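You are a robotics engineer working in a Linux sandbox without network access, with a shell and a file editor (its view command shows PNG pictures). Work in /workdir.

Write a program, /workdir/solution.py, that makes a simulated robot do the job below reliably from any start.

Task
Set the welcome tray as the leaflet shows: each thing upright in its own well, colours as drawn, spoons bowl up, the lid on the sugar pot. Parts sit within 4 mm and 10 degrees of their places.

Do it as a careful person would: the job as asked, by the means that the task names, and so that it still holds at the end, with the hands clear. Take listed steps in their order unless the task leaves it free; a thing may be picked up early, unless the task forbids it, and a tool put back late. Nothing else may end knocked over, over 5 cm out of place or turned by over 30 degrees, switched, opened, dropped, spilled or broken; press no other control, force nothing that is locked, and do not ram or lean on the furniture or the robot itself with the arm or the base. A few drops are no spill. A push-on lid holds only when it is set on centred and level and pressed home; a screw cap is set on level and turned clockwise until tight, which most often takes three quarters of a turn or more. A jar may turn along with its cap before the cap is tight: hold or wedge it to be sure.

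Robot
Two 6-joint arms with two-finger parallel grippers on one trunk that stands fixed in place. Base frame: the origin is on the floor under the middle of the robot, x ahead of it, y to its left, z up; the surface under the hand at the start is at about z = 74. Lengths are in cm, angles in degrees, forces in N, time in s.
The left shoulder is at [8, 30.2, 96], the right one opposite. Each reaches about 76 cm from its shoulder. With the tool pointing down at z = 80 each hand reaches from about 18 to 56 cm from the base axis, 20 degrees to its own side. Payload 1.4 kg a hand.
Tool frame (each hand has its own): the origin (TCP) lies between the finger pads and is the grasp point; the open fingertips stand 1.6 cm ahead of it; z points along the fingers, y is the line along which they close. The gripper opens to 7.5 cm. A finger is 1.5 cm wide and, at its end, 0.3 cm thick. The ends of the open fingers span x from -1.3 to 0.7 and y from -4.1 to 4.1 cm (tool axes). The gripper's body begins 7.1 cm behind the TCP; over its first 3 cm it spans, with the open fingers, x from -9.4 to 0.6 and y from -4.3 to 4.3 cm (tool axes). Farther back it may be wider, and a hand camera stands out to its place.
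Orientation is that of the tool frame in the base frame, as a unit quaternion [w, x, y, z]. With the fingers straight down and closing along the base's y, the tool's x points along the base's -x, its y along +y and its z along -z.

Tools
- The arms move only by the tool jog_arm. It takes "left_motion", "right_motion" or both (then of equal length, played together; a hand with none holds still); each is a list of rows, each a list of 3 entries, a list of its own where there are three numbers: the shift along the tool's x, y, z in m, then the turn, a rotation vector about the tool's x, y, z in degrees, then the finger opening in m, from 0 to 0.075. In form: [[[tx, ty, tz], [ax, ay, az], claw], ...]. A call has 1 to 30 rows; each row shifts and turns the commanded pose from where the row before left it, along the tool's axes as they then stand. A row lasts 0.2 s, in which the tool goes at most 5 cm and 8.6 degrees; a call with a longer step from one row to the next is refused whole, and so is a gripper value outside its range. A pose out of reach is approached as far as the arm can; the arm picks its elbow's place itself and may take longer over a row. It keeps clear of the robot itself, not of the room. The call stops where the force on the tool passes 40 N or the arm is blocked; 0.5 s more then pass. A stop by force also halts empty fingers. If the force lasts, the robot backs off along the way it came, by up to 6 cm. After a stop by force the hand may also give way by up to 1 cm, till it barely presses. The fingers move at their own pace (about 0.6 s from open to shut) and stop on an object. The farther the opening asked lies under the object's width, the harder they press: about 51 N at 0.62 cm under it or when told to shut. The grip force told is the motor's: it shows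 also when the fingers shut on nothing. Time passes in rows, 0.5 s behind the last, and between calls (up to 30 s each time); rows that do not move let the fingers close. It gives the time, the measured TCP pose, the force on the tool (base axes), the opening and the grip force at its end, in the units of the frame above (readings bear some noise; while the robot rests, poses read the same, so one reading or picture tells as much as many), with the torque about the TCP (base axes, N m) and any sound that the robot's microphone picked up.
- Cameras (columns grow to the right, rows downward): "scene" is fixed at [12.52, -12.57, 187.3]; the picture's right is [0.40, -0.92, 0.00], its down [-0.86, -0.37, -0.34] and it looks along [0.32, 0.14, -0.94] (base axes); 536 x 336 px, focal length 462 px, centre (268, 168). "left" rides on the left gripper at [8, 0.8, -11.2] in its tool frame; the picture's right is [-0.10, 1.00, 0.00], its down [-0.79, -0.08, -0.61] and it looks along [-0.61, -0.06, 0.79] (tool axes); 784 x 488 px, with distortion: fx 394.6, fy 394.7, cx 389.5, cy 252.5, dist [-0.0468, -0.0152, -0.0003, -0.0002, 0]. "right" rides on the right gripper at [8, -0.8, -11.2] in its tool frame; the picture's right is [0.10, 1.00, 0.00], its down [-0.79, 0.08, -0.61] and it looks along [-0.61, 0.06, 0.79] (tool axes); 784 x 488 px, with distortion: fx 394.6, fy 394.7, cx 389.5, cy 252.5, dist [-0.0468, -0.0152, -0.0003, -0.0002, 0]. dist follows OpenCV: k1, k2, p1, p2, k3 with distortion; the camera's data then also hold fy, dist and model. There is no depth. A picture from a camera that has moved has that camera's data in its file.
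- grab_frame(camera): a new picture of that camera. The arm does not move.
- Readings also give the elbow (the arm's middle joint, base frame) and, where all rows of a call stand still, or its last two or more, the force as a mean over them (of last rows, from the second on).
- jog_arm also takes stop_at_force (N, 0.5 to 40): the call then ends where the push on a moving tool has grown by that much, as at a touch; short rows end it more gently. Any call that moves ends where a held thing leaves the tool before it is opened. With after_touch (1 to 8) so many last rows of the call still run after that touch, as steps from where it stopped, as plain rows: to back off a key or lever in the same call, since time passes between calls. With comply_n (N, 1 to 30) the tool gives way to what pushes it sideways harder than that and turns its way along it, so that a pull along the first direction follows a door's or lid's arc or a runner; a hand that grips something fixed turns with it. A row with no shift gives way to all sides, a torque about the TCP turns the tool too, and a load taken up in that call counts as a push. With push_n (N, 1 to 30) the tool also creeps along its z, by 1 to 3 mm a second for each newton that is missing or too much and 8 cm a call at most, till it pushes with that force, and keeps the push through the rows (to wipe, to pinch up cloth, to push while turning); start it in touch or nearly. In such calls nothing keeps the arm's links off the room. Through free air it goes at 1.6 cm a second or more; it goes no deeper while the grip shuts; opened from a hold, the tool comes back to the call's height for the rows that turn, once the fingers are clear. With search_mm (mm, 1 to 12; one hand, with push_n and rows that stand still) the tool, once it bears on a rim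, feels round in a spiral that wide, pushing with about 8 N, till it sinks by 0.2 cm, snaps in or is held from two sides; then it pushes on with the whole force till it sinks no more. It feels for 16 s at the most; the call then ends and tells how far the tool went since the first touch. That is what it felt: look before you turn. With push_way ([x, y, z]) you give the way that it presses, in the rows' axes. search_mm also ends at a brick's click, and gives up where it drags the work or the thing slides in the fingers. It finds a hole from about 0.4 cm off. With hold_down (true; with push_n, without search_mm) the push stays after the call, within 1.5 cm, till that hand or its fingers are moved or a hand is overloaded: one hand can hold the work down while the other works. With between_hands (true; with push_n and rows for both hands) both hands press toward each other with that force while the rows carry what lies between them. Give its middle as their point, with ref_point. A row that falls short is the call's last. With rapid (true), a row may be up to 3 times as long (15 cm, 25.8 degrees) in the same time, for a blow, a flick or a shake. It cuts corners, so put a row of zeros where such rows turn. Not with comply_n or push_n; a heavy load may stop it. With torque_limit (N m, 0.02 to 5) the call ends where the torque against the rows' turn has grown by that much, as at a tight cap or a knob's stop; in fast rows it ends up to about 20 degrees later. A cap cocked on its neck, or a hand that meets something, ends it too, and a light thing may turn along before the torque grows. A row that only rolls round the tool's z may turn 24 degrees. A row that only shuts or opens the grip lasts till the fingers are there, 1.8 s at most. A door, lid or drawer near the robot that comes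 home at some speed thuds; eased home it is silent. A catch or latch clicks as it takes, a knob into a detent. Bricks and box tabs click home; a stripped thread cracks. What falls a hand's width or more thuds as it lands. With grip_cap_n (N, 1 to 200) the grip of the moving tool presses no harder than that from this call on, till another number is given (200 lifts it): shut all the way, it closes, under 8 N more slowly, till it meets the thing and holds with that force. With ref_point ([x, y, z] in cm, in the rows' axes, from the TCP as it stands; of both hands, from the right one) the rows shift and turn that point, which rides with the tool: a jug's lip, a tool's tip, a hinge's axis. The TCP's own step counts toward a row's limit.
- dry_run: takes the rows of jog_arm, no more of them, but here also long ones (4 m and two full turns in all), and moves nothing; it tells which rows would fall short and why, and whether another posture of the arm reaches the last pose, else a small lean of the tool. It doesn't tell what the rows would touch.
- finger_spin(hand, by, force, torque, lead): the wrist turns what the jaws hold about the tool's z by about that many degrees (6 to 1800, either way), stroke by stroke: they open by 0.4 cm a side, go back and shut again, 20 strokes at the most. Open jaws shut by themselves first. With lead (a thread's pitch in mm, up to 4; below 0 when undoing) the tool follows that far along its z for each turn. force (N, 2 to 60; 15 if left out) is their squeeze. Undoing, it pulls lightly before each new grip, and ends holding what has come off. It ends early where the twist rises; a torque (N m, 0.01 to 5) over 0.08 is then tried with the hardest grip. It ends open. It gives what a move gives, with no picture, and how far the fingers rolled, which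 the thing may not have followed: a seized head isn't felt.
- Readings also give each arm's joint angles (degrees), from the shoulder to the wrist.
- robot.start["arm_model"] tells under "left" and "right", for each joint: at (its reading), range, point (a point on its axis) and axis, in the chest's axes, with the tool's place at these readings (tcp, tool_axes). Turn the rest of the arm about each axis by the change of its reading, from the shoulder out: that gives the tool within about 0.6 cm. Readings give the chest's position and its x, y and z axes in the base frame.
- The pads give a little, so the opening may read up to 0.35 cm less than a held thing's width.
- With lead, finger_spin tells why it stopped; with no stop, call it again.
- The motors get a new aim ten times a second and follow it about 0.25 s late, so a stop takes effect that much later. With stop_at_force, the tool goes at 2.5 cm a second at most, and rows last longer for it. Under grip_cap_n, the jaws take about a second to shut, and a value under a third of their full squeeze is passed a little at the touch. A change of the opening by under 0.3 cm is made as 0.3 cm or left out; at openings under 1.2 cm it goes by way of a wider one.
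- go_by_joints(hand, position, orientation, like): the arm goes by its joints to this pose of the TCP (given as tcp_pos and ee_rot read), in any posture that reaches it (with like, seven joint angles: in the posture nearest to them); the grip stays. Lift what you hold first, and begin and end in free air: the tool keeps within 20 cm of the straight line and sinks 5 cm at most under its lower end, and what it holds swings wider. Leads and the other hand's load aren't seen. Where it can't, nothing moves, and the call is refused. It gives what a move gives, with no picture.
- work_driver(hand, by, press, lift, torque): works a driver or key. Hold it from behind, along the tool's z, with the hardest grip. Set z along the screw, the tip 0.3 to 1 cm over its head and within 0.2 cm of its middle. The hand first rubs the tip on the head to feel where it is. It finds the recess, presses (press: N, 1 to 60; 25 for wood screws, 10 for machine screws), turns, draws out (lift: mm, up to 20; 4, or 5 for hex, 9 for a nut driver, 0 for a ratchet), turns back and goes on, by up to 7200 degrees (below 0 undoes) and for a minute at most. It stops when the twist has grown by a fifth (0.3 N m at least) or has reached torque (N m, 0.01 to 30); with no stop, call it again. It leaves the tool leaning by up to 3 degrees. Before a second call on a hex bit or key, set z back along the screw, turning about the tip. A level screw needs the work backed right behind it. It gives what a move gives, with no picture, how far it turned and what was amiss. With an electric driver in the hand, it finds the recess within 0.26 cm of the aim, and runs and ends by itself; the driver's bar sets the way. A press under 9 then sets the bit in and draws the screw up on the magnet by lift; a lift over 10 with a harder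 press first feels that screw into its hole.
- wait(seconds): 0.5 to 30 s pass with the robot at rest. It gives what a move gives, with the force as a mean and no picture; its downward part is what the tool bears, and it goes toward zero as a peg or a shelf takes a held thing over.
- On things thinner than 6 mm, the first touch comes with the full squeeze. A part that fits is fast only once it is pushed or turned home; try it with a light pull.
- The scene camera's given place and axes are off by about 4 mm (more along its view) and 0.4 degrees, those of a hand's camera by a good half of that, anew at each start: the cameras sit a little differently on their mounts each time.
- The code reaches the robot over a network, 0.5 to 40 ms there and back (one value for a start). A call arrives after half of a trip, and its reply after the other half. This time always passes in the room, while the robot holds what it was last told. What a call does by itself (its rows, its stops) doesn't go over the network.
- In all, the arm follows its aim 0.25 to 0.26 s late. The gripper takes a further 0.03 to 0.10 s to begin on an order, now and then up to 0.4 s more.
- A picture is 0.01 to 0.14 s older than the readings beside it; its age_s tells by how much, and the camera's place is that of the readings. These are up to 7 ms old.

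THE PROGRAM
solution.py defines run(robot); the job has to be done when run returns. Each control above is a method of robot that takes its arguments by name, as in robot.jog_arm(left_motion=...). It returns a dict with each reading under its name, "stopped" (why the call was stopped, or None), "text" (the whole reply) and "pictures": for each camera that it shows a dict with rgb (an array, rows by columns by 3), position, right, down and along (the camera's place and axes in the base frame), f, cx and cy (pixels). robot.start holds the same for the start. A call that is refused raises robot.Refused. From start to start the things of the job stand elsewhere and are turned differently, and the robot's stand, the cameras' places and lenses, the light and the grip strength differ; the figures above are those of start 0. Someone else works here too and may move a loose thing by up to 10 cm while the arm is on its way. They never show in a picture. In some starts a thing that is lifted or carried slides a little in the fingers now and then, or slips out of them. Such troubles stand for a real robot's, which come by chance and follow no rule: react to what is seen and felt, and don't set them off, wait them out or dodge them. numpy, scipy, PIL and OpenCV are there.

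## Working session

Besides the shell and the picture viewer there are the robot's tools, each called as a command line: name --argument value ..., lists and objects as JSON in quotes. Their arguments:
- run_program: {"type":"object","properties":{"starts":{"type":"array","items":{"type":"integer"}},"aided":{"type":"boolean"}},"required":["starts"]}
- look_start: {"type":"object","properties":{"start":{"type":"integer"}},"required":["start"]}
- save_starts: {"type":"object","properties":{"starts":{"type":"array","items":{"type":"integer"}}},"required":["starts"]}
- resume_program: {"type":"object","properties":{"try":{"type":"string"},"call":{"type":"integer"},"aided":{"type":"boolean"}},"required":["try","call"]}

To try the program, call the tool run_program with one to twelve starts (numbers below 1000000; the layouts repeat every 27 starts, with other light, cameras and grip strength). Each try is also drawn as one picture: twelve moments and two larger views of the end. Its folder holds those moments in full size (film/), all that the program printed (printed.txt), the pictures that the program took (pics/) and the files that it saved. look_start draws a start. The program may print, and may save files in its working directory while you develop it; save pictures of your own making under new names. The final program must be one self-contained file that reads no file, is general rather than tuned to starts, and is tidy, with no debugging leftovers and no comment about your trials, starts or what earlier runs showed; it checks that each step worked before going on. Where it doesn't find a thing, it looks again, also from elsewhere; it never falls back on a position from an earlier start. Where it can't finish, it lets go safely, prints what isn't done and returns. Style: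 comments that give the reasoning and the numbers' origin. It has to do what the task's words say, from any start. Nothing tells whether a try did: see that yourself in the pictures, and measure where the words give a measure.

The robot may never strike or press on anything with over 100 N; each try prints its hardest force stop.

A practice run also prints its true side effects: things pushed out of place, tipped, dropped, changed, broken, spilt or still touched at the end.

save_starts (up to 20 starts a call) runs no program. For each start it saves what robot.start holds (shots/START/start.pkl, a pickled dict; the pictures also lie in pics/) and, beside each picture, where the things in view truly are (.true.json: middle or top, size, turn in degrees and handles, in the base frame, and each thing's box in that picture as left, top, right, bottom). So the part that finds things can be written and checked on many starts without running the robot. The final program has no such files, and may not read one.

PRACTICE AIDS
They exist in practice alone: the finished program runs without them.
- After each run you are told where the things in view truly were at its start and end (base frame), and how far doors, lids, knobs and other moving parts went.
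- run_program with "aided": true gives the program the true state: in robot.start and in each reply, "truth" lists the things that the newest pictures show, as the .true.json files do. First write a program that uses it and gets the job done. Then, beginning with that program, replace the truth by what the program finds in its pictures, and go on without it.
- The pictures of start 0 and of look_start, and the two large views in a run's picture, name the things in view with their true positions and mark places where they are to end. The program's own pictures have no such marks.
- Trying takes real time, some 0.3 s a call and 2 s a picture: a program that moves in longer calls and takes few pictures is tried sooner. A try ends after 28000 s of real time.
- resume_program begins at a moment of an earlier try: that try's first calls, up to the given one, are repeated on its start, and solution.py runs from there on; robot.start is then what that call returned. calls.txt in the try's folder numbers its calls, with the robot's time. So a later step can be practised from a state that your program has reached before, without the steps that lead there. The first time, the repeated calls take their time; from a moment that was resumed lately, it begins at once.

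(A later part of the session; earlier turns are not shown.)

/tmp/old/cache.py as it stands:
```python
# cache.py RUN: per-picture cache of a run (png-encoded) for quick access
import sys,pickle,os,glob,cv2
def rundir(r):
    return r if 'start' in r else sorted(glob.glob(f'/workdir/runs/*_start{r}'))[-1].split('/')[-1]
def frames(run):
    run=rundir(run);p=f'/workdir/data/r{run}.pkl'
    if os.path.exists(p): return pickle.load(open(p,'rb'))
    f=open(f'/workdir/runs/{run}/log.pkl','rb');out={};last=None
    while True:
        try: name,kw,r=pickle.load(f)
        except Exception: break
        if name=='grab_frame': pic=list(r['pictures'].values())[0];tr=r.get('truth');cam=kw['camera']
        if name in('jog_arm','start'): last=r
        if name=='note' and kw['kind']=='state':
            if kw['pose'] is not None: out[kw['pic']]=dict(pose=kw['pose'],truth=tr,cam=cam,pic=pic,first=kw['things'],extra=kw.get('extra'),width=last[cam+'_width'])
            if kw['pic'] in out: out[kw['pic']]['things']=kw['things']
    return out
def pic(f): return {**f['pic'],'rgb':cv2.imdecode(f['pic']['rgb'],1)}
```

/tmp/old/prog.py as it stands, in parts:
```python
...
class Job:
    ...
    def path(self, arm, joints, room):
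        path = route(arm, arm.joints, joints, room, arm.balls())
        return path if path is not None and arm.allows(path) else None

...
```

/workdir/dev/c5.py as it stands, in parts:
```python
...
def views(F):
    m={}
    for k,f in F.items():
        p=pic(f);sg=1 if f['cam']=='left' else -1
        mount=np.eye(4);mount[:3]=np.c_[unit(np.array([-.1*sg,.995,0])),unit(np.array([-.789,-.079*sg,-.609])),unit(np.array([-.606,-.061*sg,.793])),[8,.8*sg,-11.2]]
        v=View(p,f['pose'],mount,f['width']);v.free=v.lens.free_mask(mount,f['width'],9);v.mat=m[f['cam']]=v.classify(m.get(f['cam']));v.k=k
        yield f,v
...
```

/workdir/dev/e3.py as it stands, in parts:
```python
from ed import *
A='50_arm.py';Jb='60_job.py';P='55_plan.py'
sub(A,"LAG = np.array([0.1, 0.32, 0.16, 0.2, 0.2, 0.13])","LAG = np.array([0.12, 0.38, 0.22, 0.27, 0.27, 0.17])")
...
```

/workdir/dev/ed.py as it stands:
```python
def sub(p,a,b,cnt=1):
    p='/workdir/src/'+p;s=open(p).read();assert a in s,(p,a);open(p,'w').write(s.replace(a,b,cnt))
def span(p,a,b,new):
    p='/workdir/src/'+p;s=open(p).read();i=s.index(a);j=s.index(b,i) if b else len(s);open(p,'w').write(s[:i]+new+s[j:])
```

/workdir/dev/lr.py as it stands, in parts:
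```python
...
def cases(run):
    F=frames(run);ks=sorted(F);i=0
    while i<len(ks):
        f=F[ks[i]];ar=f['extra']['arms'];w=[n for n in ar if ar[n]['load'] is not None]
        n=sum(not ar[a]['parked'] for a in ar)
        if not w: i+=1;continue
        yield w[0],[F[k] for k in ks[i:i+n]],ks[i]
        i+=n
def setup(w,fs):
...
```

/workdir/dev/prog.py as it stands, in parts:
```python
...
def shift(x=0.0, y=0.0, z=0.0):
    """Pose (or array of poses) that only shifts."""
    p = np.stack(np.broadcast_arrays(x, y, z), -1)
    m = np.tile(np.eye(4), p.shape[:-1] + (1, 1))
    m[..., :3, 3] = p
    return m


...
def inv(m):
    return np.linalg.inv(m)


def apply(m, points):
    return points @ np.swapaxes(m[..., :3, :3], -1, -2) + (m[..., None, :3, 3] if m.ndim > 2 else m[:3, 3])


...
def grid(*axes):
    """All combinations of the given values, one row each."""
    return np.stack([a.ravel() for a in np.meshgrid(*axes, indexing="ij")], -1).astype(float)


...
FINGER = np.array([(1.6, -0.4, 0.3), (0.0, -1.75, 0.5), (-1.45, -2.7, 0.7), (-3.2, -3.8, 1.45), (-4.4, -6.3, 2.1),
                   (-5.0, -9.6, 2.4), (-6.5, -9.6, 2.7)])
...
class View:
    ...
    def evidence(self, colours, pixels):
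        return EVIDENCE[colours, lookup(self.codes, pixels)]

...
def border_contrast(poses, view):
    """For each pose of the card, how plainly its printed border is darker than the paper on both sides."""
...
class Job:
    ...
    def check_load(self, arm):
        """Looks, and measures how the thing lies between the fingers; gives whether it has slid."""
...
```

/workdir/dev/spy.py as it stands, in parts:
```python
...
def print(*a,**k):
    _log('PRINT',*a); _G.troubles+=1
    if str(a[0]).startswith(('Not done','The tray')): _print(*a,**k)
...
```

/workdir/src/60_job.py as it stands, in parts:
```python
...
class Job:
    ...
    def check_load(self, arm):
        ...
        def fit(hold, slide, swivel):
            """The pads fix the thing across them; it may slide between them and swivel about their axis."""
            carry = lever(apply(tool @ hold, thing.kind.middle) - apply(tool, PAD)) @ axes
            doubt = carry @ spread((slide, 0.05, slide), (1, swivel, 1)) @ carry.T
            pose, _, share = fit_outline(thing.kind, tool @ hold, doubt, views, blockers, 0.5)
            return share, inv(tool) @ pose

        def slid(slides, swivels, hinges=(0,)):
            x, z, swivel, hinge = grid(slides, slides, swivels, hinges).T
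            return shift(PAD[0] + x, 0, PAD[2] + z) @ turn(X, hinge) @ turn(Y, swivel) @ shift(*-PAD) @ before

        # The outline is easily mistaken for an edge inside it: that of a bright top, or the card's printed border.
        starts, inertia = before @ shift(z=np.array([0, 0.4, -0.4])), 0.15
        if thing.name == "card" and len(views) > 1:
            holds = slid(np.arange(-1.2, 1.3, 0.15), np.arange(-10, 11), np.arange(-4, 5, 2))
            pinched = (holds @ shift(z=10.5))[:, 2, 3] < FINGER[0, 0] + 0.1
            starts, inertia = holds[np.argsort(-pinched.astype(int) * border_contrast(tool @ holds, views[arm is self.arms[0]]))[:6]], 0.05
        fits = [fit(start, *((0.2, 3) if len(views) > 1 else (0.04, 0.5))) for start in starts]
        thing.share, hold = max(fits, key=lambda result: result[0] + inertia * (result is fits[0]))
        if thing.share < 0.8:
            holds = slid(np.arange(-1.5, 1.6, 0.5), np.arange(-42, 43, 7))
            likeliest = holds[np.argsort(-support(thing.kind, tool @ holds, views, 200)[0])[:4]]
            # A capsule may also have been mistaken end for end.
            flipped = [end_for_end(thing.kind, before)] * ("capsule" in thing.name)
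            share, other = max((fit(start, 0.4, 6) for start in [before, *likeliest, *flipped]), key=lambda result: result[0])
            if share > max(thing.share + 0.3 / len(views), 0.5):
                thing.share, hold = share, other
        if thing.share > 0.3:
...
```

```bash
cd /workdir/dev; cat > /tmp/t.py <<'E'
import sys,numpy as np
sys.path.insert(0,'/workdir/dev')
import prog as P
from lr import *
F=P.fit_outline;log=[]
def fo(kind,g,d,views,b,r):
    o=F(kind,g,d,views,b,r);log.append((g,o[0],o[2],views));return o
P.fit_outline=fo
for run,ks in (('037_start9',[39]),('037_start21',[47,49,57,41]),('037_start24',[43,45,47]),('036_start17',[81,85,59,117])):
  for w,fs,k in cases(run):
    if k not in ks: continue
    J,a=setup(w,fs);log.clear();J.check_load(a);print(run,k)
    for g,p,s,V in log[:6]:
        c=P.border_contrast(np.array([g,p]),V[1])
        print('   start y',(P.inv(a.tool)@g)[1,3].round(2),'fit y',(P.inv(a.tool)@p)[1,3].round(2),f's{s:.2f}',c,P.apply(p,np.array([-.1,-4.5,0]))-(10.25,-2.5,77.4))
E
export OMP_NUM_THREADS=1; python /tmp/t.py
```

```text
037_start9 39
   start y 0.33 fit y 0.52 s0.89 [3.48 3.79] [0.8  0.22 1.07]
   start y 0.66 fit y 0.76 s0.78 [3.19 3.26] [1.17 0.19 0.76]
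   start y 0.66 fit y 0.72 s0.81 [3.19 3.6 ] [1.07 0.21 0.84]
   start y 0.67 fit y 0.7 s0.87 [3.15 2.41] [1.02 0.19 0.98]
   start y 0.67 fit y 0.72 s0.81 [3.04 3.6 ] [1.07 0.21 0.84]
   start y 0.66 fit y 0.6 s0.73 [3.04 3.05] [0.62 0.1  2.19]
037_start21 41
   start y -0.63 fit y -0.58 s0.79 [2.93 2.15] [-0.07 -1.24  0.63]
   start y -0.32 fit y -0.27 s0.66 [2.89 2.34] [ 0.17 -1.29  0.48]
   start y -0.64 fit y -0.58 s0.78 [2.89 2.43] [-0.06 -1.22  0.62]
   start y -0.31 fit y -0.25 s0.59 [2.83 1.75] [ 0.21 -1.33  0.45]
   start y -0.32 fit y -0.3 s0.66 [2.74 2.27] [ 0.16 -1.29  0.47]
   start y -0.64 fit y -0.58 s0.78 [2.72 2.46] [-0.06 -1.21  0.62]
037_start21 47
   start y 0.35 fit y 0.48 s0.89 [4.34 3.61] [ 0.85 -0.47  1.9 ]
   start y 0.35 fit y 0.48 s0.89 [3.44 3.4 ] [ 0.84 -0.46  1.89]
   start y 0.34 fit y 0.47 s0.88 [3.34 3.6 ] [ 0.82 -0.48  1.91]
   start y 0.34 fit y 0.49 s0.89 [3.32 3.6 ] [ 0.85 -0.48  1.9 ]
   start y 0.69 fit y 0.45 s0.88 [3.24 3.45] [ 0.76 -0.47  2.01]
   start y 0.69 fit y 0.5 s0.86 [3.15 2.79] [ 0.84 -0.48  1.91]
037_start21 49
   start y 0.0 fit y 0.03 s0.82 [3.46 3.75] [ 0.47 -0.96  2.11]
   start y 0.0 fit y 0.02 s0.81 [3.45 3.66] [ 0.46 -0.96  2.11]
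   start y 0.35 fit y 0.46 s0.87 [3.41 3.01] [ 0.92 -1.02  2.08]
   start y 0.0 fit y 0.03 s0.80 [3.38 3.66] [ 0.46 -0.96  2.11]
   start y 0.0 fit y 0.03 s0.83 [3.36 3.75] [ 0.47 -0.96  2.11]
   start y 0.35 fit y 0.47 s0.90 [3.32 3.36] [ 0.91 -1.03  2.13]
037_start21 57
   start y 0.72 fit y 0.54 s0.81 [3.59 3.49] [ 0.73 -0.15 -0.41]
   start y 0.36 fit y 0.46 s0.88 [3.51 3.31] [ 0.7  -0.12 -0.47]
   start y 0.71 fit y 0.53 s0.82 [3.3  3.01] [ 0.72 -0.15 -0.42]
   start y 0.72 fit y 0.54 s0.82 [3.11 3.64] [ 0.74 -0.15 -0.41]
   start y 0.0 fit y -0.25 s0.84 [3.02 2.32] [ 0.02  0.04 -0.62]
   start y -0.72 fit y -0.45 s0.71 [2.97 1.54] [-0.04  0.07 -0.67]
037_start24 43
   start y -0.77 fit y -0.78 s0.85 [4.13 4.51] [-0.01  0.01 -0.36]
   start y -0.77 fit y -0.77 s0.89 [3.97 4.31] [ 0.01 -0.   -0.38]
   start y -0.77 fit y -0.76 s0.88 [3.88 3.81] [ 0.01 -0.   -0.41]
   start y -0.77 fit y -0.78 s0.87 [3.75 4.47] [-0.02  0.01 -0.35]
   start y -0.77 fit y -0.77 s0.83 [3.53 4.78] [ 0.   -0.   -0.36]
   start y -0.77 fit y -0.76 s0.88 [3.37 4.16] [ 0.02  0.   -0.4 ]
037_start24 45
   start y -0.36 fit y -0.46 s0.92 [4.74 4.28] [0.68 0.62 1.21]
   start y -0.36 fit y -0.46 s0.92 [4.49 4.37] [0.68 0.62 1.2 ]
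   start y 0.36 fit y 0.37 s0.70 [3.61 2.6 ] [1.42 0.29 1.4 ]
   start y 0.0 fit y -0.16 s0.67 [3.55 2.3 ] [0.86 0.47 1.35]
   start y -0.37 fit y -0.46 s0.92 [3.53 4.37] [0.68 0.62 1.2 ]
   start y 0.0 fit y -0.18 s0.63 [3.45 2.12] [0.84 0.48 1.34]
037_start24 47
   start y -0.38 fit y -0.38 s0.89 [3.41 3.9 ] [ 0.01 -0.07 -0.39]
   start y 0.0 fit y -0.2 s0.62 [3.35 3.43] [ 0.17 -0.18 -0.33]
   start y -0.38 fit y -0.38 s0.88 [3.3 3.9] [ 0.01 -0.07 -0.39]
   start y -0.38 fit y -0.41 s0.86 [3.14 3.97] [-0.02 -0.05 -0.34]
   start y 0.75 fit y 0.42 s0.74 [3.12 2.9 ] [ 0.7  -0.45 -0.1 ]
   start y 0.37 fit y 0.21 s0.64 [3.06 3.24] [ 0.49 -0.5  -0.13]
036_start17 59
   start y -0.02 fit y -0.06 s0.85 [3.38 2.02] [-0.05 -0.03 -0.38]
   start y 0.32 fit y 0.37 s0.88 [3.29 2.74] [ 0.36 -0.07 -0.26]
   start y 0.66 fit y 0.42 s0.88 [3.28 3.05] [ 0.4  -0.04 -0.29]
   start y 0.32 fit y 0.27 s0.90 [3.17 2.68] [ 0.32 -0.03 -0.51]
   start y 1.0 fit y 0.99 s0.73 [3.15 2.33] [ 1.31 -0.1  -1.34]
   start y 0.66 fit y 0.43 s0.79 [3.08 2.62] [ 0.66  0.03 -1.12]
036_start17 81
   start y 0.35 fit y 0.27 s0.94 [2.95 2.97] [ 0.28 -0.13 -0.47]
   start y 1.01 fit y 0.91 s0.75 [2.87 2.36] [ 0.84 -0.31 -0.22]
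   start y 0.68 fit y 0.43 s0.89 [2.86 2.74] [ 0.6  -0.12 -0.98]
   start y 0.68 fit y 0.44 s0.81 [2.85 3.11] [ 0.41 -0.17 -0.36]
   start y 0.35 fit y 0.31 s0.96 [2.84 2.74] [ 0.34 -0.14 -0.5 ]
   start y 0.68 fit y 0.43 s0.86 [2.8 2.8] [ 0.47 -0.18 -0.52]
036_start17 85
   start y 0.6 fit y 0.42 s0.88 [3.25 2.45] [ 0.53 -0.14 -0.95]
   start y -0.07 fit y 0.24 s0.95 [3.09 3.15] [ 0.24 -0.15 -0.49]
   start y 0.6 fit y 0.4 s0.84 [2.94 2.5 ] [ 0.25 -0.25 -0.04]
   start y 0.26 fit y 0.26 s0.94 [2.93 2.73] [ 0.25 -0.16 -0.5 ]
   start y 0.93 fit y 0.94 s0.76 [2.91 2.51] [ 1.12 -0.24 -1.07]
   start y 0.93 fit y 0.97 s0.76 [2.86 2.53] [ 1.32 -0.19 -1.54]
036_start17 117
   start y 0.24 fit y 0.25 s0.92 [2.79 2.05] [ 0.34 -0.07 -0.59]
   start y 0.91 fit y 0.89 s0.55 [2.69 2.06] [ 0.7  -0.13  0.31]
   start y 0.58 fit y 0.41 s0.75 [2.66 2.21] [ 0.25 -0.18  0.26]
   start y 0.24 fit y 0.27 s0.86 [2.54 2.37] [ 0.63  0.02 -1.47]
   start y 0.91 fit y 0.8 s0.63 [2.53 2.14] [ 0.73 -0.03 -0.32]
   start y 0.58 fit y 0.44 s0.86 [2.52 2.71] [ 0.49 -0.07 -0.47]
```

```bash
cd /workdir/dev; cat > /tmp/e1.py <<'E'
from ed import *
sub('60_job.py','''        def slid(slides, swivels, hinges=(0,)):
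            x, z, swivel, hinge = grid(slides, slides, swivels, hinges).T
''','''        def slid(slides, swivels, hinge=0):
            x, z, swivel = grid(slides, slides, swivels).T
''')
span('60_job.py','''        # The outline is easily mistaken for an edge inside it''','''        if thing.share < 0.8:''','''        def bordered(holds):
            pinched = (holds @ shift(z=10.5))[:, 2, 3] < FINGER[0, 0] + 0.1
            return holds[np.argmax(pinched * border_contrast(tool @ holds, views[arm is self.arms[0]]))]

        # The outline is easily mistaken for an edge inside it, such as that of a bright top.
        if thing.name == "card" and len(views) > 1:
            # A card that is pinched by its very top may hinge there, but that needs good evidence.
            fits = [fit(bordered(slid(np.arange(-1.2, 1.3, 0.15), np.arange(-10, 11), hinge)), 0.1, 1.5) for hinge in range(-4, 5, 2)]
            thing.share, hold = max(fits, key=lambda result: result[0] - abs(result[1][1, 3]) / 4)
        else:
            fits = [fit(before @ shift(z=up), *((0.2, 3) if len(views) > 1 else (0.04, 0.5))) for up in (0, 0.4, -0.4)]
            thing.share, hold = max(fits, key=lambda result: result[0] + 0.15 * (result is fits[0]))
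''')
E
PYTHONPATH=.:$PYTHONPATH python /tmp/e1.py; python build.py rec spy;export OMP_NUM_THREADS=1; time (for r in 037_start24 037_start9 037_start21 035_start7 035_start12; do echo $r; python cl.py $r; done)
```

```text
037_start24
29 2 [0.11 0.38 1.06] -> [0.03 0.3  1.31] s0.86 hold [ 0.02 -0.05] [  5.19 -26.65  -1.24]
31 2 [ 0.1   0.01 -0.61] -> [-0.07 -0.02 -0.32] s0.82 hold [0.   0.01] [  6.56 -27.19  -1.26]
39 2 [1.81 0.29 2.34] -> [1.99 0.8  1.26] s0.92 hold [ 0.05 -0.25] [  5.4  -18.24  -0.34]
41 2 [ 1.01 -0.07  1.64] -> [ 1.21 -0.02  1.04] s0.92 hold [ 0.04 -0.02] [  6.57 -18.41  -0.49]
43 2 [ 0.73 -0.06 -0.21] -> [ 0.57 -0.49 -0.06] s0.67 hold [ 0.04 -0.06] [  4.72 -17.06  -1.25]
45 2 [0.91 0.31 1.84] -> [0.68 0.63 1.2 ] s0.92 hold [ 0.02 -0.46] [  7.39 -15.53   0.28]
47 2 [ 0.32 -0.24 -0.12] -> [ 0.01 -0.07 -0.39] s0.88 hold [-0.02 -0.38] [  7.02 -15.01  -0.66]
037_start9
29 2 [0.06 0.63 0.96] -> [-0.29  0.48  1.65] s0.85 hold [0.02 0.03] [  5.13 -23.42  -1.06]
31 2 [ 0.2  -0.05 -0.76] -> [ 0.01  0.02 -0.51] s0.78 hold [0.02 0.05] [  7.1  -23.99  -1.31]
39 2 [0.31 0.45 1.26] -> [0.27 0.27 1.44] s0.90 hold [0.05 0.02] [  4.73 -14.9   -0.79]
41 2 [-0.09 -0.   -0.4 ] -> [-0.07 -0.01 -0.47] s0.88 hold [0.03 0.03] [  7.46 -15.06  -1.06]
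037_start21
29 2 [0.46 0.53 1.19] -> [0.43 0.48 1.08] s0.82 hold [0.04 0.05] [  4.68 -24.19  -1.4 ]
31 2 [-0.12 -0.17  0.01] -> [ 0.04 -0.05 -0.52] s0.77 hold [0.04 0.07] [  7.03 -24.14  -1.49]
39 2 [0.34 0.45 1.14] -> [0.48 0.88 0.01] s0.88 hold [ 0.05 -0.22] [  6.11 -16.37  -0.34]
41 2 [ 0.26 -0.01  1.22] -> [ 0.46 -1.8   0.35] s0.75 hold [0.04 0.01] [ -2.07 -17.33  -2.6 ]
43 2 [0.2  0.65 1.19] -> [ 0.13 -0.31  1.16] s0.83 hold [ 0.04 -0.05] [ -2.21 -17.35  -1.67]
45 2 [0.76 0.24 1.92] -> [ 0.67 -0.41  2.25] s0.89 hold [0.05 0.05] [ -0.49 -18.04  -2.28]
47 2 [0.49 0.25 1.64] -> [ 0.45 -0.41  1.93] s0.89 hold [0.04 0.11] [ -0.45 -18.66  -2.42]
49 2 [0.58 0.24 1.85] -> [ 0.48 -0.95  2.09] s0.83 hold [0.04 0.03] [ -0.38 -17.99  -1.96]
51 2 [0.47 0.31 1.54] -> [ 0.45 -0.5   1.98] s0.92 hold [0.04 0.18] [ -0.77 -18.86  -2.65]
53 2 [0.62 0.16 1.8 ] -> [ 0.4  -1.3   2.16] s0.80 hold [ 0.03 -0.04] [ -1.96 -17.93  -2.35]
55 2 [0.21 0.7  1.25] -> [0.17 0.9  1.18] s0.95 hold [ 0.04 -0.05] [  6.14 -15.62  -0.74]
57 2 [ 0.23 -0.17 -0.39] -> [ 0.04  0.03 -0.63] s0.84 hold [ 0.03 -0.24] [  8.66 -14.97  -0.61]
035_start7
29 2 [0.29 0.4  1.23] -> [0.24 0.24 1.36] s0.84 hold [0.   0.03] [  5.52 -13.31  -0.42]
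31 2 [ 0.16  0.52 -0.81] -> [-0.01  0.38 -0.48] s0.80 hold [-0.   0.1] [  7.08 -13.27  -0.69]
33 2 [ 0.02 -0.01 -0.61] -> [ 0.04 -0.09 -0.68] s0.76 hold [0.01 0.08] [  6.21 -13.62  -0.91]
41 2 [0.47 0.54 1.6 ] -> [0.56 0.43 1.49] s0.92 hold [0.03 0.05] [ 6.02 -9.29 -0.04]
43 2 [-0.06  0.11 -0.86] -> [-0.06  0.02 -0.79] s0.92 hold [0.03 0.07] [ 7.43 -9.16 -0.56]
035_start12
29 2 [0.56 0.44 1.48] -> [0.43 0.51 2.05] s0.88 hold [0.   0.01] [ 5.7  -9.48 -0.78]
31 2 [ 0.06  0.12 -1.  ] -> [-0.05  0.13 -0.81] s0.83 hold [-0.01  0.1 ] [ 7.33 -8.26  0.14]
39 2 [0.24 0.38 1.36] -> [0.2  0.5  1.44] s0.89 hold [-0.01  0.02] [ 5.74 -8.74 -0.56]
41 2 [ 0.08  0.15 -0.77] -> [-0.04  0.19 -0.9 ] s0.84 hold [-0.    0.15] [ 7.   -8.74 -0.48]
real	0m46.128s
user	0m43.693s
sys	0m2.169s
```

```bash
cd /workdir/dev; cat pl.py; ls ../shots | head -80 | tr '\n' ' '; ls ../data | tr '\n' ' '; sed -n 95,197p ../src/10_geometry.py
```

```text
# offline planning test on found layouts
from tr import *
import time,json,glob
np.set_printoptions(precision=1,suppress=True,linewidth=200)
class Fake:
    Refused=Exception
    def __init__(s,st): s.start=st
def job_for(s):
    D=data(s);J=Job(Fake(D['start']));J.locate_tray()
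    for n,p,*_ in pickle.load(open(f'/workdir/data/f{s}.pkl','rb')): J.things.append(Thing(n,p))
    J.things+=[Thing(sort_of(k),SEATS[k][0],k) for k in SLOTS]
    return J
def lean(T): return np.degrees(np.arctan2(-T[2,0],-T[2,2]))
def play(J,steps=STEPS,quiet=14):
    out=[]
    for step in steps:
        txt='';worst=0
        for _ in range(6):
            if step=='lid' and not J.placed('pot'): break
            p=next((p for p in J.plans(step,[]) if np.isfinite(p.cost)),None)
            if p is None:
                th=[t for t in J.things if t.name==sort_of(step) and t.seat not in STEPS];worst=99
                if not th: txt+='none';break
                p=Plan(th[0],[SEATS[step][0]],step,J.arms,J.room(th[0]),[])
                txt+=f'IMPOSSIBLE(start {(p.place[p.table["pose"]]==0).sum()} goal {(p.place[p.table["pose"]]==1).sum()})';th[0].pose=SEATS[step][0];th[0].seat=step;break
            a,b=p.first_move();g=p.grips[a['grip']]['tool'];th=p.thing;worst=max(worst,p.cost)
            txt+=('' if p.seats[1] else f'({th.name})')+f"{'RL'[a['arm']]}{lean(p.poses[a['pose']]@g):.0f}>{lean(p.poses[b['pose']]@g):.0f}[{p.cost:.0f}] "
            th.pose=p.poses[b['pose']];th.seat=p.seats.get(p.place[b['pose']])
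            if th.seat==step: break
        if worst>quiet: out.append(f'{step}: {txt}')
    return '| '.join(out)
if __name__=='__main__':
  for s in map(int,sys.argv[1:]):
    J=job_for(s);t0=time.time();o=play(J,quiet=24)
    print(s,J.base[:2,3],f'{time.time()-t0:.0f}s',o,flush=True)
0 1 10 11 12 13 14 15 16 17 18 19 2 20 21 22 23 24 25 26 3 4 5 6 7 8 9 0.pkl 1.pkl 12.pkl 13.pkl 15.pkl 16.pkl 17.pkl 19.pkl 3.pkl 4.pkl 6.pkl 7.pkl 9.pkl col.npz col2.npy f0.pkl f1.pkl f12.pkl f13.pkl f15.pkl f16.pkl f17.pkl f19.pkl f3.pkl f4.pkl f6.pkl f7.pkl f9.pkl p0.pkl p1.pkl p12.pkl p13.pkl p15.pkl p16.pkl p17.pkl p19.pkl p3.pkl p4.pkl p6.pkl p7.pkl p9.pkl r016_start0.pkl r016_start2.pkl r016_start5.pkl src_ctx3 src_ctx5 src_ctx6 t_016_start0.pkl t_016_start2.pkl t_016_start5.pkl t_018_start14.pkl t_018_start6.pkl t_018_start9.pkl     """All combinations of the given values, one row each."""
    return np.stack([a.ravel() for a in np.meshgrid(*axes, indexing="ij")], -1).astype(float)


class Solid:
    """A convex body, given by its corners."""

    def __init__(self, corners, colour=None):
        self.corners = np.asarray(corners, float)
        self.hull = ConvexHull(self.corners)
        self.planes = np.unique(self.hull.equations.round(5), axis=0)
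        self.colour = colour

    def depth(self, points):
        """How far points lie inside; outside, it is no less than minus their distance."""
        return -(points @ self.planes[:, :3].T + self.planes[:, 3]).max(-1)

    def hides(self, pose, eye, points, grow=0.0):
        """Which points lie behind this body, seen from the eye."""
        back = inv(pose)
        eye, rays = apply(back, eye), (points - eye) @ back[:3, :3].T
        slope = rays @ self.planes[:, :3].T
        room = grow - self.planes[:, :3] @ eye - self.planes[:, 3]
        with np.errstate(divide="ignore", invalid="ignore"):
            reach = room / slope
        enter = np.where(slope < 0, reach, 0).max(1)
        leave = np.where(slope >= 0, reach, 1).min(1)
        return (enter < leave) & (enter < 1)


def block(x, y, z, colour=None):
    return Solid(grid(x, y, z), colour)


def lathe(profile, colour=None):
    """A round body from (radius, height) pairs; 32 sides stay within 0.15 mm of a circle."""
    a = np.linspace(0, 2 * np.pi, 32, endpoint=False)
    return Solid(np.vstack([np.c_[r * np.cos(a), r * np.sin(a), np.full(32, z)] for r, z in profile]), colour)


# -------------------------------------------------------------------------------- kinematics
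# Link lengths and ranges are those of robot.start["arm_model"].  The joints are counted here
# the same way for both arms: swing (to the left), shoulder, elbow, wrist pitch, wrist side
# swing (to the left) and roll; with all of them at zero the tool points straight ahead.

SIDE = {"left": 1, "right": -1}
UPPER_ARM, FOREARM, ELBOW_OFFSET, WRIST, HAND, CRANK = 26.4, 24.5, 6.0, 7.4, 16.63, 4.4
REACH = UPPER_ARM + np.hypot(FOREARM, ELBOW_OFFSET)
# The elbow is kept 21 degrees from straight (which is at -76): there a few millimetres of
# reach make several degrees, also at the wrist, which therefore keeps 3 degrees from its stop.
JOINT_LOW = np.array([-125.0, -85, -55, -88, -85, -118])
JOINT_HIGH = np.array([125.0, 116, 84, 85, 85, 118])
TOOL_AT_ZERO = shift(HAND, 0, -CRANK) @ turn(Y, 90)


def forward(q):
    """Frames of the six joints and the tool, in the frame of the arm's foot."""
    q = np.moveaxis(np.asarray(q, float), -1, 0)
    frames = [turn(Z, q[0])]
    for offset, axis, angle in (((2, 0, 0), Y, q[1]), ((0, 0, UPPER_ARM), Y, q[2]),
                                ((FOREARM, 0, ELBOW_OFFSET), Y, q[3]), ((WRIST, 0, 0), Z, q[4]),
                                ((0, 0, 0), X, q[5])):
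        frames.append(frames[-1] @ shift(*offset) @ turn(axis, angle))
    return frames + [frames[-1] @ TOOL_AT_ZERO]


def bend_arm(out, up):
    """Shoulder and elbow angles that bring the wrist so far out and up; NaN beyond reach."""
    lower = REACH - UPPER_ARM
    with np.errstate(invalid="ignore"):
        bend = np.arccos((out ** 2 + up ** 2 - UPPER_ARM ** 2 - lower ** 2) / (2 * UPPER_ARM * lower))
    shoulder = np.arctan2(out, up) - np.arctan2(lower * np.sin(bend), UPPER_ARM + lower * np.cos(bend))
    return np.degrees(shoulder), np.degrees(bend + np.arctan2(ELBOW_OFFSET, FOREARM)) - 90


def inverse(tool):
    """Joint angles for tool poses in the frame of the arm's foot; NaN beyond reach."""
    x, z = tool[..., :3, 0], tool[..., :3, 2]
    w = tool[..., :3, 3] - HAND * z - CRANK * x
    swing = np.arctan2(w[..., 1], w[..., 0])
    out = np.stack([np.cos(swing), np.sin(swing), 0 * swing], -1)
    pitch = np.arctan2(-z[..., 2], (z * out).sum(-1))
    side = np.arcsin(np.clip((z * np.cross(Z, out)).sum(-1), -1, 1))
    shoulder, elbow = bend_arm((w * out).sum(-1) - 2 - WRIST * np.cos(pitch), w[..., 2] + WRIST * np.sin(pitch))
    unrolled = -np.sin(pitch)[..., None] * out - np.cos(pitch)[..., None] * Z
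    roll = np.arctan2((x * np.cross(z, unrolled)).sum(-1), (x * unrolled).sum(-1))
    swing, pitch, side, roll = np.degrees([swing, pitch, side, roll])
    return np.stack([swing, shoulder, elbow, pitch - shoulder - elbow, side, roll], -1)


def to_column(q):
    """Joint angles as swing, wrist out, wrist up, tool pitch, side swing, roll: good for paths."""
    q = np.moveaxis(np.asarray(q, float), -1, 0)
    a, b = np.radians(q[1]), np.radians(q[1] + q[2])
    out = UPPER_ARM * np.sin(a) + FOREARM * np.cos(b) + ELBOW_OFFSET * np.sin(b)
    up = UPPER_ARM * np.cos(a) - FOREARM * np.sin(b) + ELBOW_OFFSET * np.cos(b)
    return np.stack([q[0], out, up, q[1] + q[2] + q[3], q[4], q[5]], -1)


def from_column(c):
    c = np.moveaxis(np.asarray(c, float), -1, 0)
    shoulder, elbow = bend_arm(c[1], c[2])
    return np.stack([c[0], shoulder, elbow, c[3] - shoulder - elbow, c[4], c[5]], -1)
```

```bash
cd /workdir/dev; for r in 7 15; do grep -E "found|PRINT|=====" ../runs/034_start$r/log.txt | cut -c1-150; ls ../runs/034_start$r/*.pk | xargs -n1 basename | tr '\n' ' '; done; ls ../shots/7 ../shots/7/pics; head -c 900 ../shots/7/pics/*scene*.true.json
```

```text
  85  found spoon spoon 3 [  9.22 -22.71  80.97] c0.00 s0.00 err[-0.03  0.02  0.07] tilt 1/1
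  85  found spoon spoon 4 [  9.22 -27.52  80.9 ] c0.00 s0.00 err[-0.03 -4.79 -0.  ] tilt 1/1
  85  found card card 2 [  9.11 -36.77  80.8 ] c0.00 s0.00 
  85  found gold capsule  [-13.61  37.58  76.69] c0.91 s0.91 err[-0.06  0.01 -0.01] tilt 0/0
  85  found green tea  [ 0.41 32.59 78.4 ] c0.92 s0.91 err[-0.04  0.02  0.  ] tilt 0/0
  85  found shortbread  [-8.01 49.55 74.81] c0.78 s0.96 err[-0.06 -0.02  0.01] tilt 90/90
  85  found teal capsule  [-13.2   31.14  76.69] c0.82 s0.90 err[-0.05 -0.03 -0.01] tilt 0/0
  85  found gold capsule  [-17.09  46.42  75.62] c0.82 s0.83 err[-0.14 -0.05  0.02] tilt 84/84
  85  found shortbread  [ 2.69 42.9  79.  ] c0.76 s0.89 err[-0.06  0.03 -0.  ] tilt 0/0
  85  found red jam  [-16.26   6.9   77.39] c0.78 s0.80 err[-0.01  0.03 -0.01] tilt 0/0
  85  found milk  [ 1.91 22.69 79.83] c0.68 s0.96 err[-0.04  0.02  0.03] tilt 0/0
  85  found orange jam  [-6.   25.59 77.41] c0.77 s0.79 err[-0.05  0.02  0.01] tilt 0/0
  85  found yellow tea  [ 8.42 28.29 78.42] c0.82 s0.96 err[-0.03  0.02  0.02] tilt 0/0
  85  found blue tea  [ 9.6  34.86 78.4 ] c0.72 s0.91 err[-0.05 -0.01 -0.  ] tilt 0/0
  85  found cup  [-16.37  -8.11  78.15] c0.66 s0.73 err[-0.05  0.02  0.05] tilt 0/0
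  85  found purple jam  [-5.62 34.14 77.4 ] c0.62 s0.73 err[-0.07 -0.03 -0.  ] tilt 0/0
  85  found cup  [-19.33 -38.79  78.14] c0.62 s0.69 err[-0.14  0.03  0.04] tilt 0/0
  85  found pot  [-10.11 -38.61  77.21] c0.55 s0.70 
  85  found teal capsule  [-24.33  34.78  75.65] c0.55 s0.91 err[0.02 0.01 0.15] tilt 88/88
  85  found lid  [-16.91 -17.2   76.6 ] c0.31 s0.92 
  85 ===== blue tea cpu 67
 120 ===== green tea cpu 72
 155 ===== yellow tea cpu 76
 212 ===== shortbread 1 cpu 81
 247 ===== shortbread 2 cpu 87
 283 ===== milk cpu 96
 323 ===== card cpu 101
 465 PRINT the card does not go down there
 623 PRINT the card does not go down there
 654 PRINT card: nothing found that can be moved there
 722 PRINT card: nothing found that can be moved there
 737 PRINT card: nothing found that can be moved there
 737 ===== red jam cpu 169
 774 ===== orange jam cpu 174
 805 PRINT the left arm does not reach there
 806 PRINT the orange jam does not go down there
 856 PRINT the left arm does not reach there
 857 PRINT the orange jam does not go down there
 912 ===== purple jam cpu 198
 942 PRINT the left arm does not reach there
 943 PRINT the purple jam does not go down there
 998 ===== pot cpu 213
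1037 ===== lid cpu 218
1073 ===== spoon 1 cpu 223
1108 ===== spoon 2 cpu 226
1144 ===== gold capsule 1 cpu 230
1181 ===== teal capsule 1 cpu 235
1217 ===== gold capsule 2 cpu 243
1225 PRINT gold capsule 2: the gold capsule needs another grip
1234 PRINT gold capsule 2: the gold capsule needs another grip
1272 ===== teal capsule 2 cpu 261
1274 PRINT teal capsule 2: nothing found that can be moved there
1289 PRINT teal capsule 2: nothing found that can be moved there
job_1037.pk job_1073.pk job_1108.pk job_1144.pk job_1181.pk job_120.pk job_1217.pk job_1272.pk job_155.pk job_212.pk job_247.pk job_283.pk job_323.pk job_737.pk job_774.pk job_85.pk job_912.pk job_998.pk   84  found spoon spoon 3 [  9.26 -22.69  81.01] c0.00 s0.00 err[0.01 0.04 0.11] tilt 1/1
  84  found spoon spoon 4 [  9.24 -27.51  80.96] c0.00 s0.00 err[-0.01 -4.78  0.06] tilt 1/1
  84  found card card 2 [  9.07 -36.69  80.79] c0.00 s0.00 
  84  found teal capsule  [-16.71  24.09  76.69] c0.86 s0.87 err[-0.06  0.02 -0.01] tilt 0/0
  84  found shortbread  [-11.01  31.    79.02] c0.79 s0.87 err[-0.06  0.03  0.02] tilt 0/0
  84  found lid  [ -0.5  -44.21  75.99] c0.78 s0.85 
  84  found blue tea  [ 8.31 23.41 78.42] c0.78 s0.89 err[-0.04  0.04  0.02] tilt 0/0
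  84  found shortbread  [-12.    38.83  78.99] c0.70 s0.85 err[-0.05  0.06 -0.01] tilt 0/0
  84  found gold capsule  [ 3.3  32.19 76.72] c0.71 s0.81 err[-0.05  0.02  0.02] tilt 0/0
  84  found teal capsule  [-20.4  16.3  76.7] c0.75 s0.72 err[-0.05  0.03 -0.  ] tilt 0/0
  84  found gold capsule  [-5.63 42.27 76.7 ] c0.79 s0.65 err[-0.08 -0.    0.  ] tilt 0/0
  84  found red jam  [-16.3    9.98  77.42] c0.70 s0.71 err[-0.05  0.01  0.02] tilt 0/0
  84  found orange jam  [-17.47  32.28  77.41] c0.71 s0.69 err[-0.12  0.01  0.01] tilt 0/0
  84  found milk  [ 0.32 24.49 79.83] c0.44 s0.84 err[-0.03  0.02  0.03] tilt 0/0
  84  found purple jam  [-10.1   22.23  77.39] c0.46 s0.68 err[-0.05  0.06 -0.01] tilt 0/0
  84  found pot  [ -6.43 -23.61  77.21] c0.42 s0.75 
  84  found cup  [-15.27 -39.63  78.15] c0.45 s0.65 err[-0.04  0.06  0.05] tilt 0/0
  84  found green tea  [13.14 48.37 75.09] c0.43 s0.64 err[ 0.09  0.2  -0.01] tilt 90/90
  84  found yellow tea  [ 8.34 31.18 78.41] c0.43 s0.76 err[-0.01  0.01  0.01] tilt 0/0
  84  found cup  [-22.35  -4.87  77.73] c0.37 s0.71 err[-0.07  0.    0.  ] tilt 22/22
  84 ===== blue tea cpu 63
 120 ===== green tea cpu 67
 120 PRINT green tea: nothing found that can be moved there
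 132 PRINT green tea: nothing found that can be moved there
 144 PRINT green tea: nothing found that can be moved there
 144 ===== yellow tea cpu 86
 179 ===== shortbread 1 cpu 90
 217 ===== shortbread 2 cpu 94
 286 ===== milk cpu 105
 324 ===== card cpu 110
 393 ===== red jam cpu 119
 462 PRINT the red jam does not go down there
 517 ===== orange jam cpu 142
 593 PRINT the orange jam does not go down there
 648 ===== purple jam cpu 169
 694 ===== pot cpu 177
 731 ===== lid cpu 182
 767 ===== spoon 1 cpu 187
 804 ===== spoon 2 cpu 192
 842 ===== gold capsule 1 cpu 197
 880 ===== teal capsule 1 cpu 200
 916 ===== gold capsule 2 cpu 205
 954 ===== teal capsule 2 cpu 209
 990 ===== cup 1 cpu 213
 998 PRINT cup 1: the cup is not where it was
1047 ===== cup 2 cpu 230
1125 ===== green tea cpu 249
1125 PRINT green tea: nothing found that can be moved there
1140 PRINT green tea: nothing found that can be moved there
1152 PRINT green tea: nothing found that can be moved there
1166 ===== green tea cpu 270
1166 PRINT green tea: nothing found that can be moved there
1180 PRINT green tea: nothing found that can be moved there
1192 PRINT green tea: nothing found that can be moved there
1208 PRINT Not done: green tea
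job_1047.pk job_1125.pk job_1166.pk job_120.pk job_144.pk job_179.pk job_217.pk job_286.pk job_324.pk job_393.pk job_517.pk job_648.pk job_694.pk job_731.pk job_767.pk job_804.pk job_84.pk job_842.pk job_880.pk job_916.pk job_954.pk job_990.pk ../shots/7:
pics
start.pkl

../shots/7/pics:
000_left.json
000_left.png
000_left.true.json
000_right.json
000_right.png
000_right.true.json
000_scene.json
000_scene.png
000_scene.true.json
{"time_s": 0.0, "things": [{"name": "blue tea carton", "centre": [52.8, 27.4, 78.4], "size": [4.6, 2.2, 6.4], "yaw": -59.0, "tilt": 0, "foot_top_z": [75.2, 81.6], "box": [197, 84, 213, 99]}, {"name": "green tea carton", "centre": [43.6, 25.1, 78.4], "size": [4.6, 2.2, 6.4], "yaw": -61.0, "tilt": 0, "foot_top_z": [75.2, 81.6], "box": [187, 108, 204, 123]}, {"name": "yellow tea carton", "centre": [51.6, 20.8, 78.4], "size": [4.6, 2.2, 6.4], "yaw": 179.0, "tilt": 0, "foot_top_z": [75.2, 81.6], "box": [212, 92, 227, 113]}, {"name": "shortbread packet", "centre": [45.9, 35.4, 79.0], "size": [3.0, 1.6, 7.6], "yaw": 34.0, "tilt": 0, "foot_top_z": [75.2, 82.8]}, {"name": "shortbread packet", "centre": [35.2, 42.1, 74.8], "size": [3.0, 1.6, 7.6], "yaw": -169.0, "tilt": 90, "foot_top_z": [74.0, 75.6], "box": [130, 109, 155, 125]}, {"name": "small milk bottle", "centre": [45.1, 15.2, 79.8], "size":
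```

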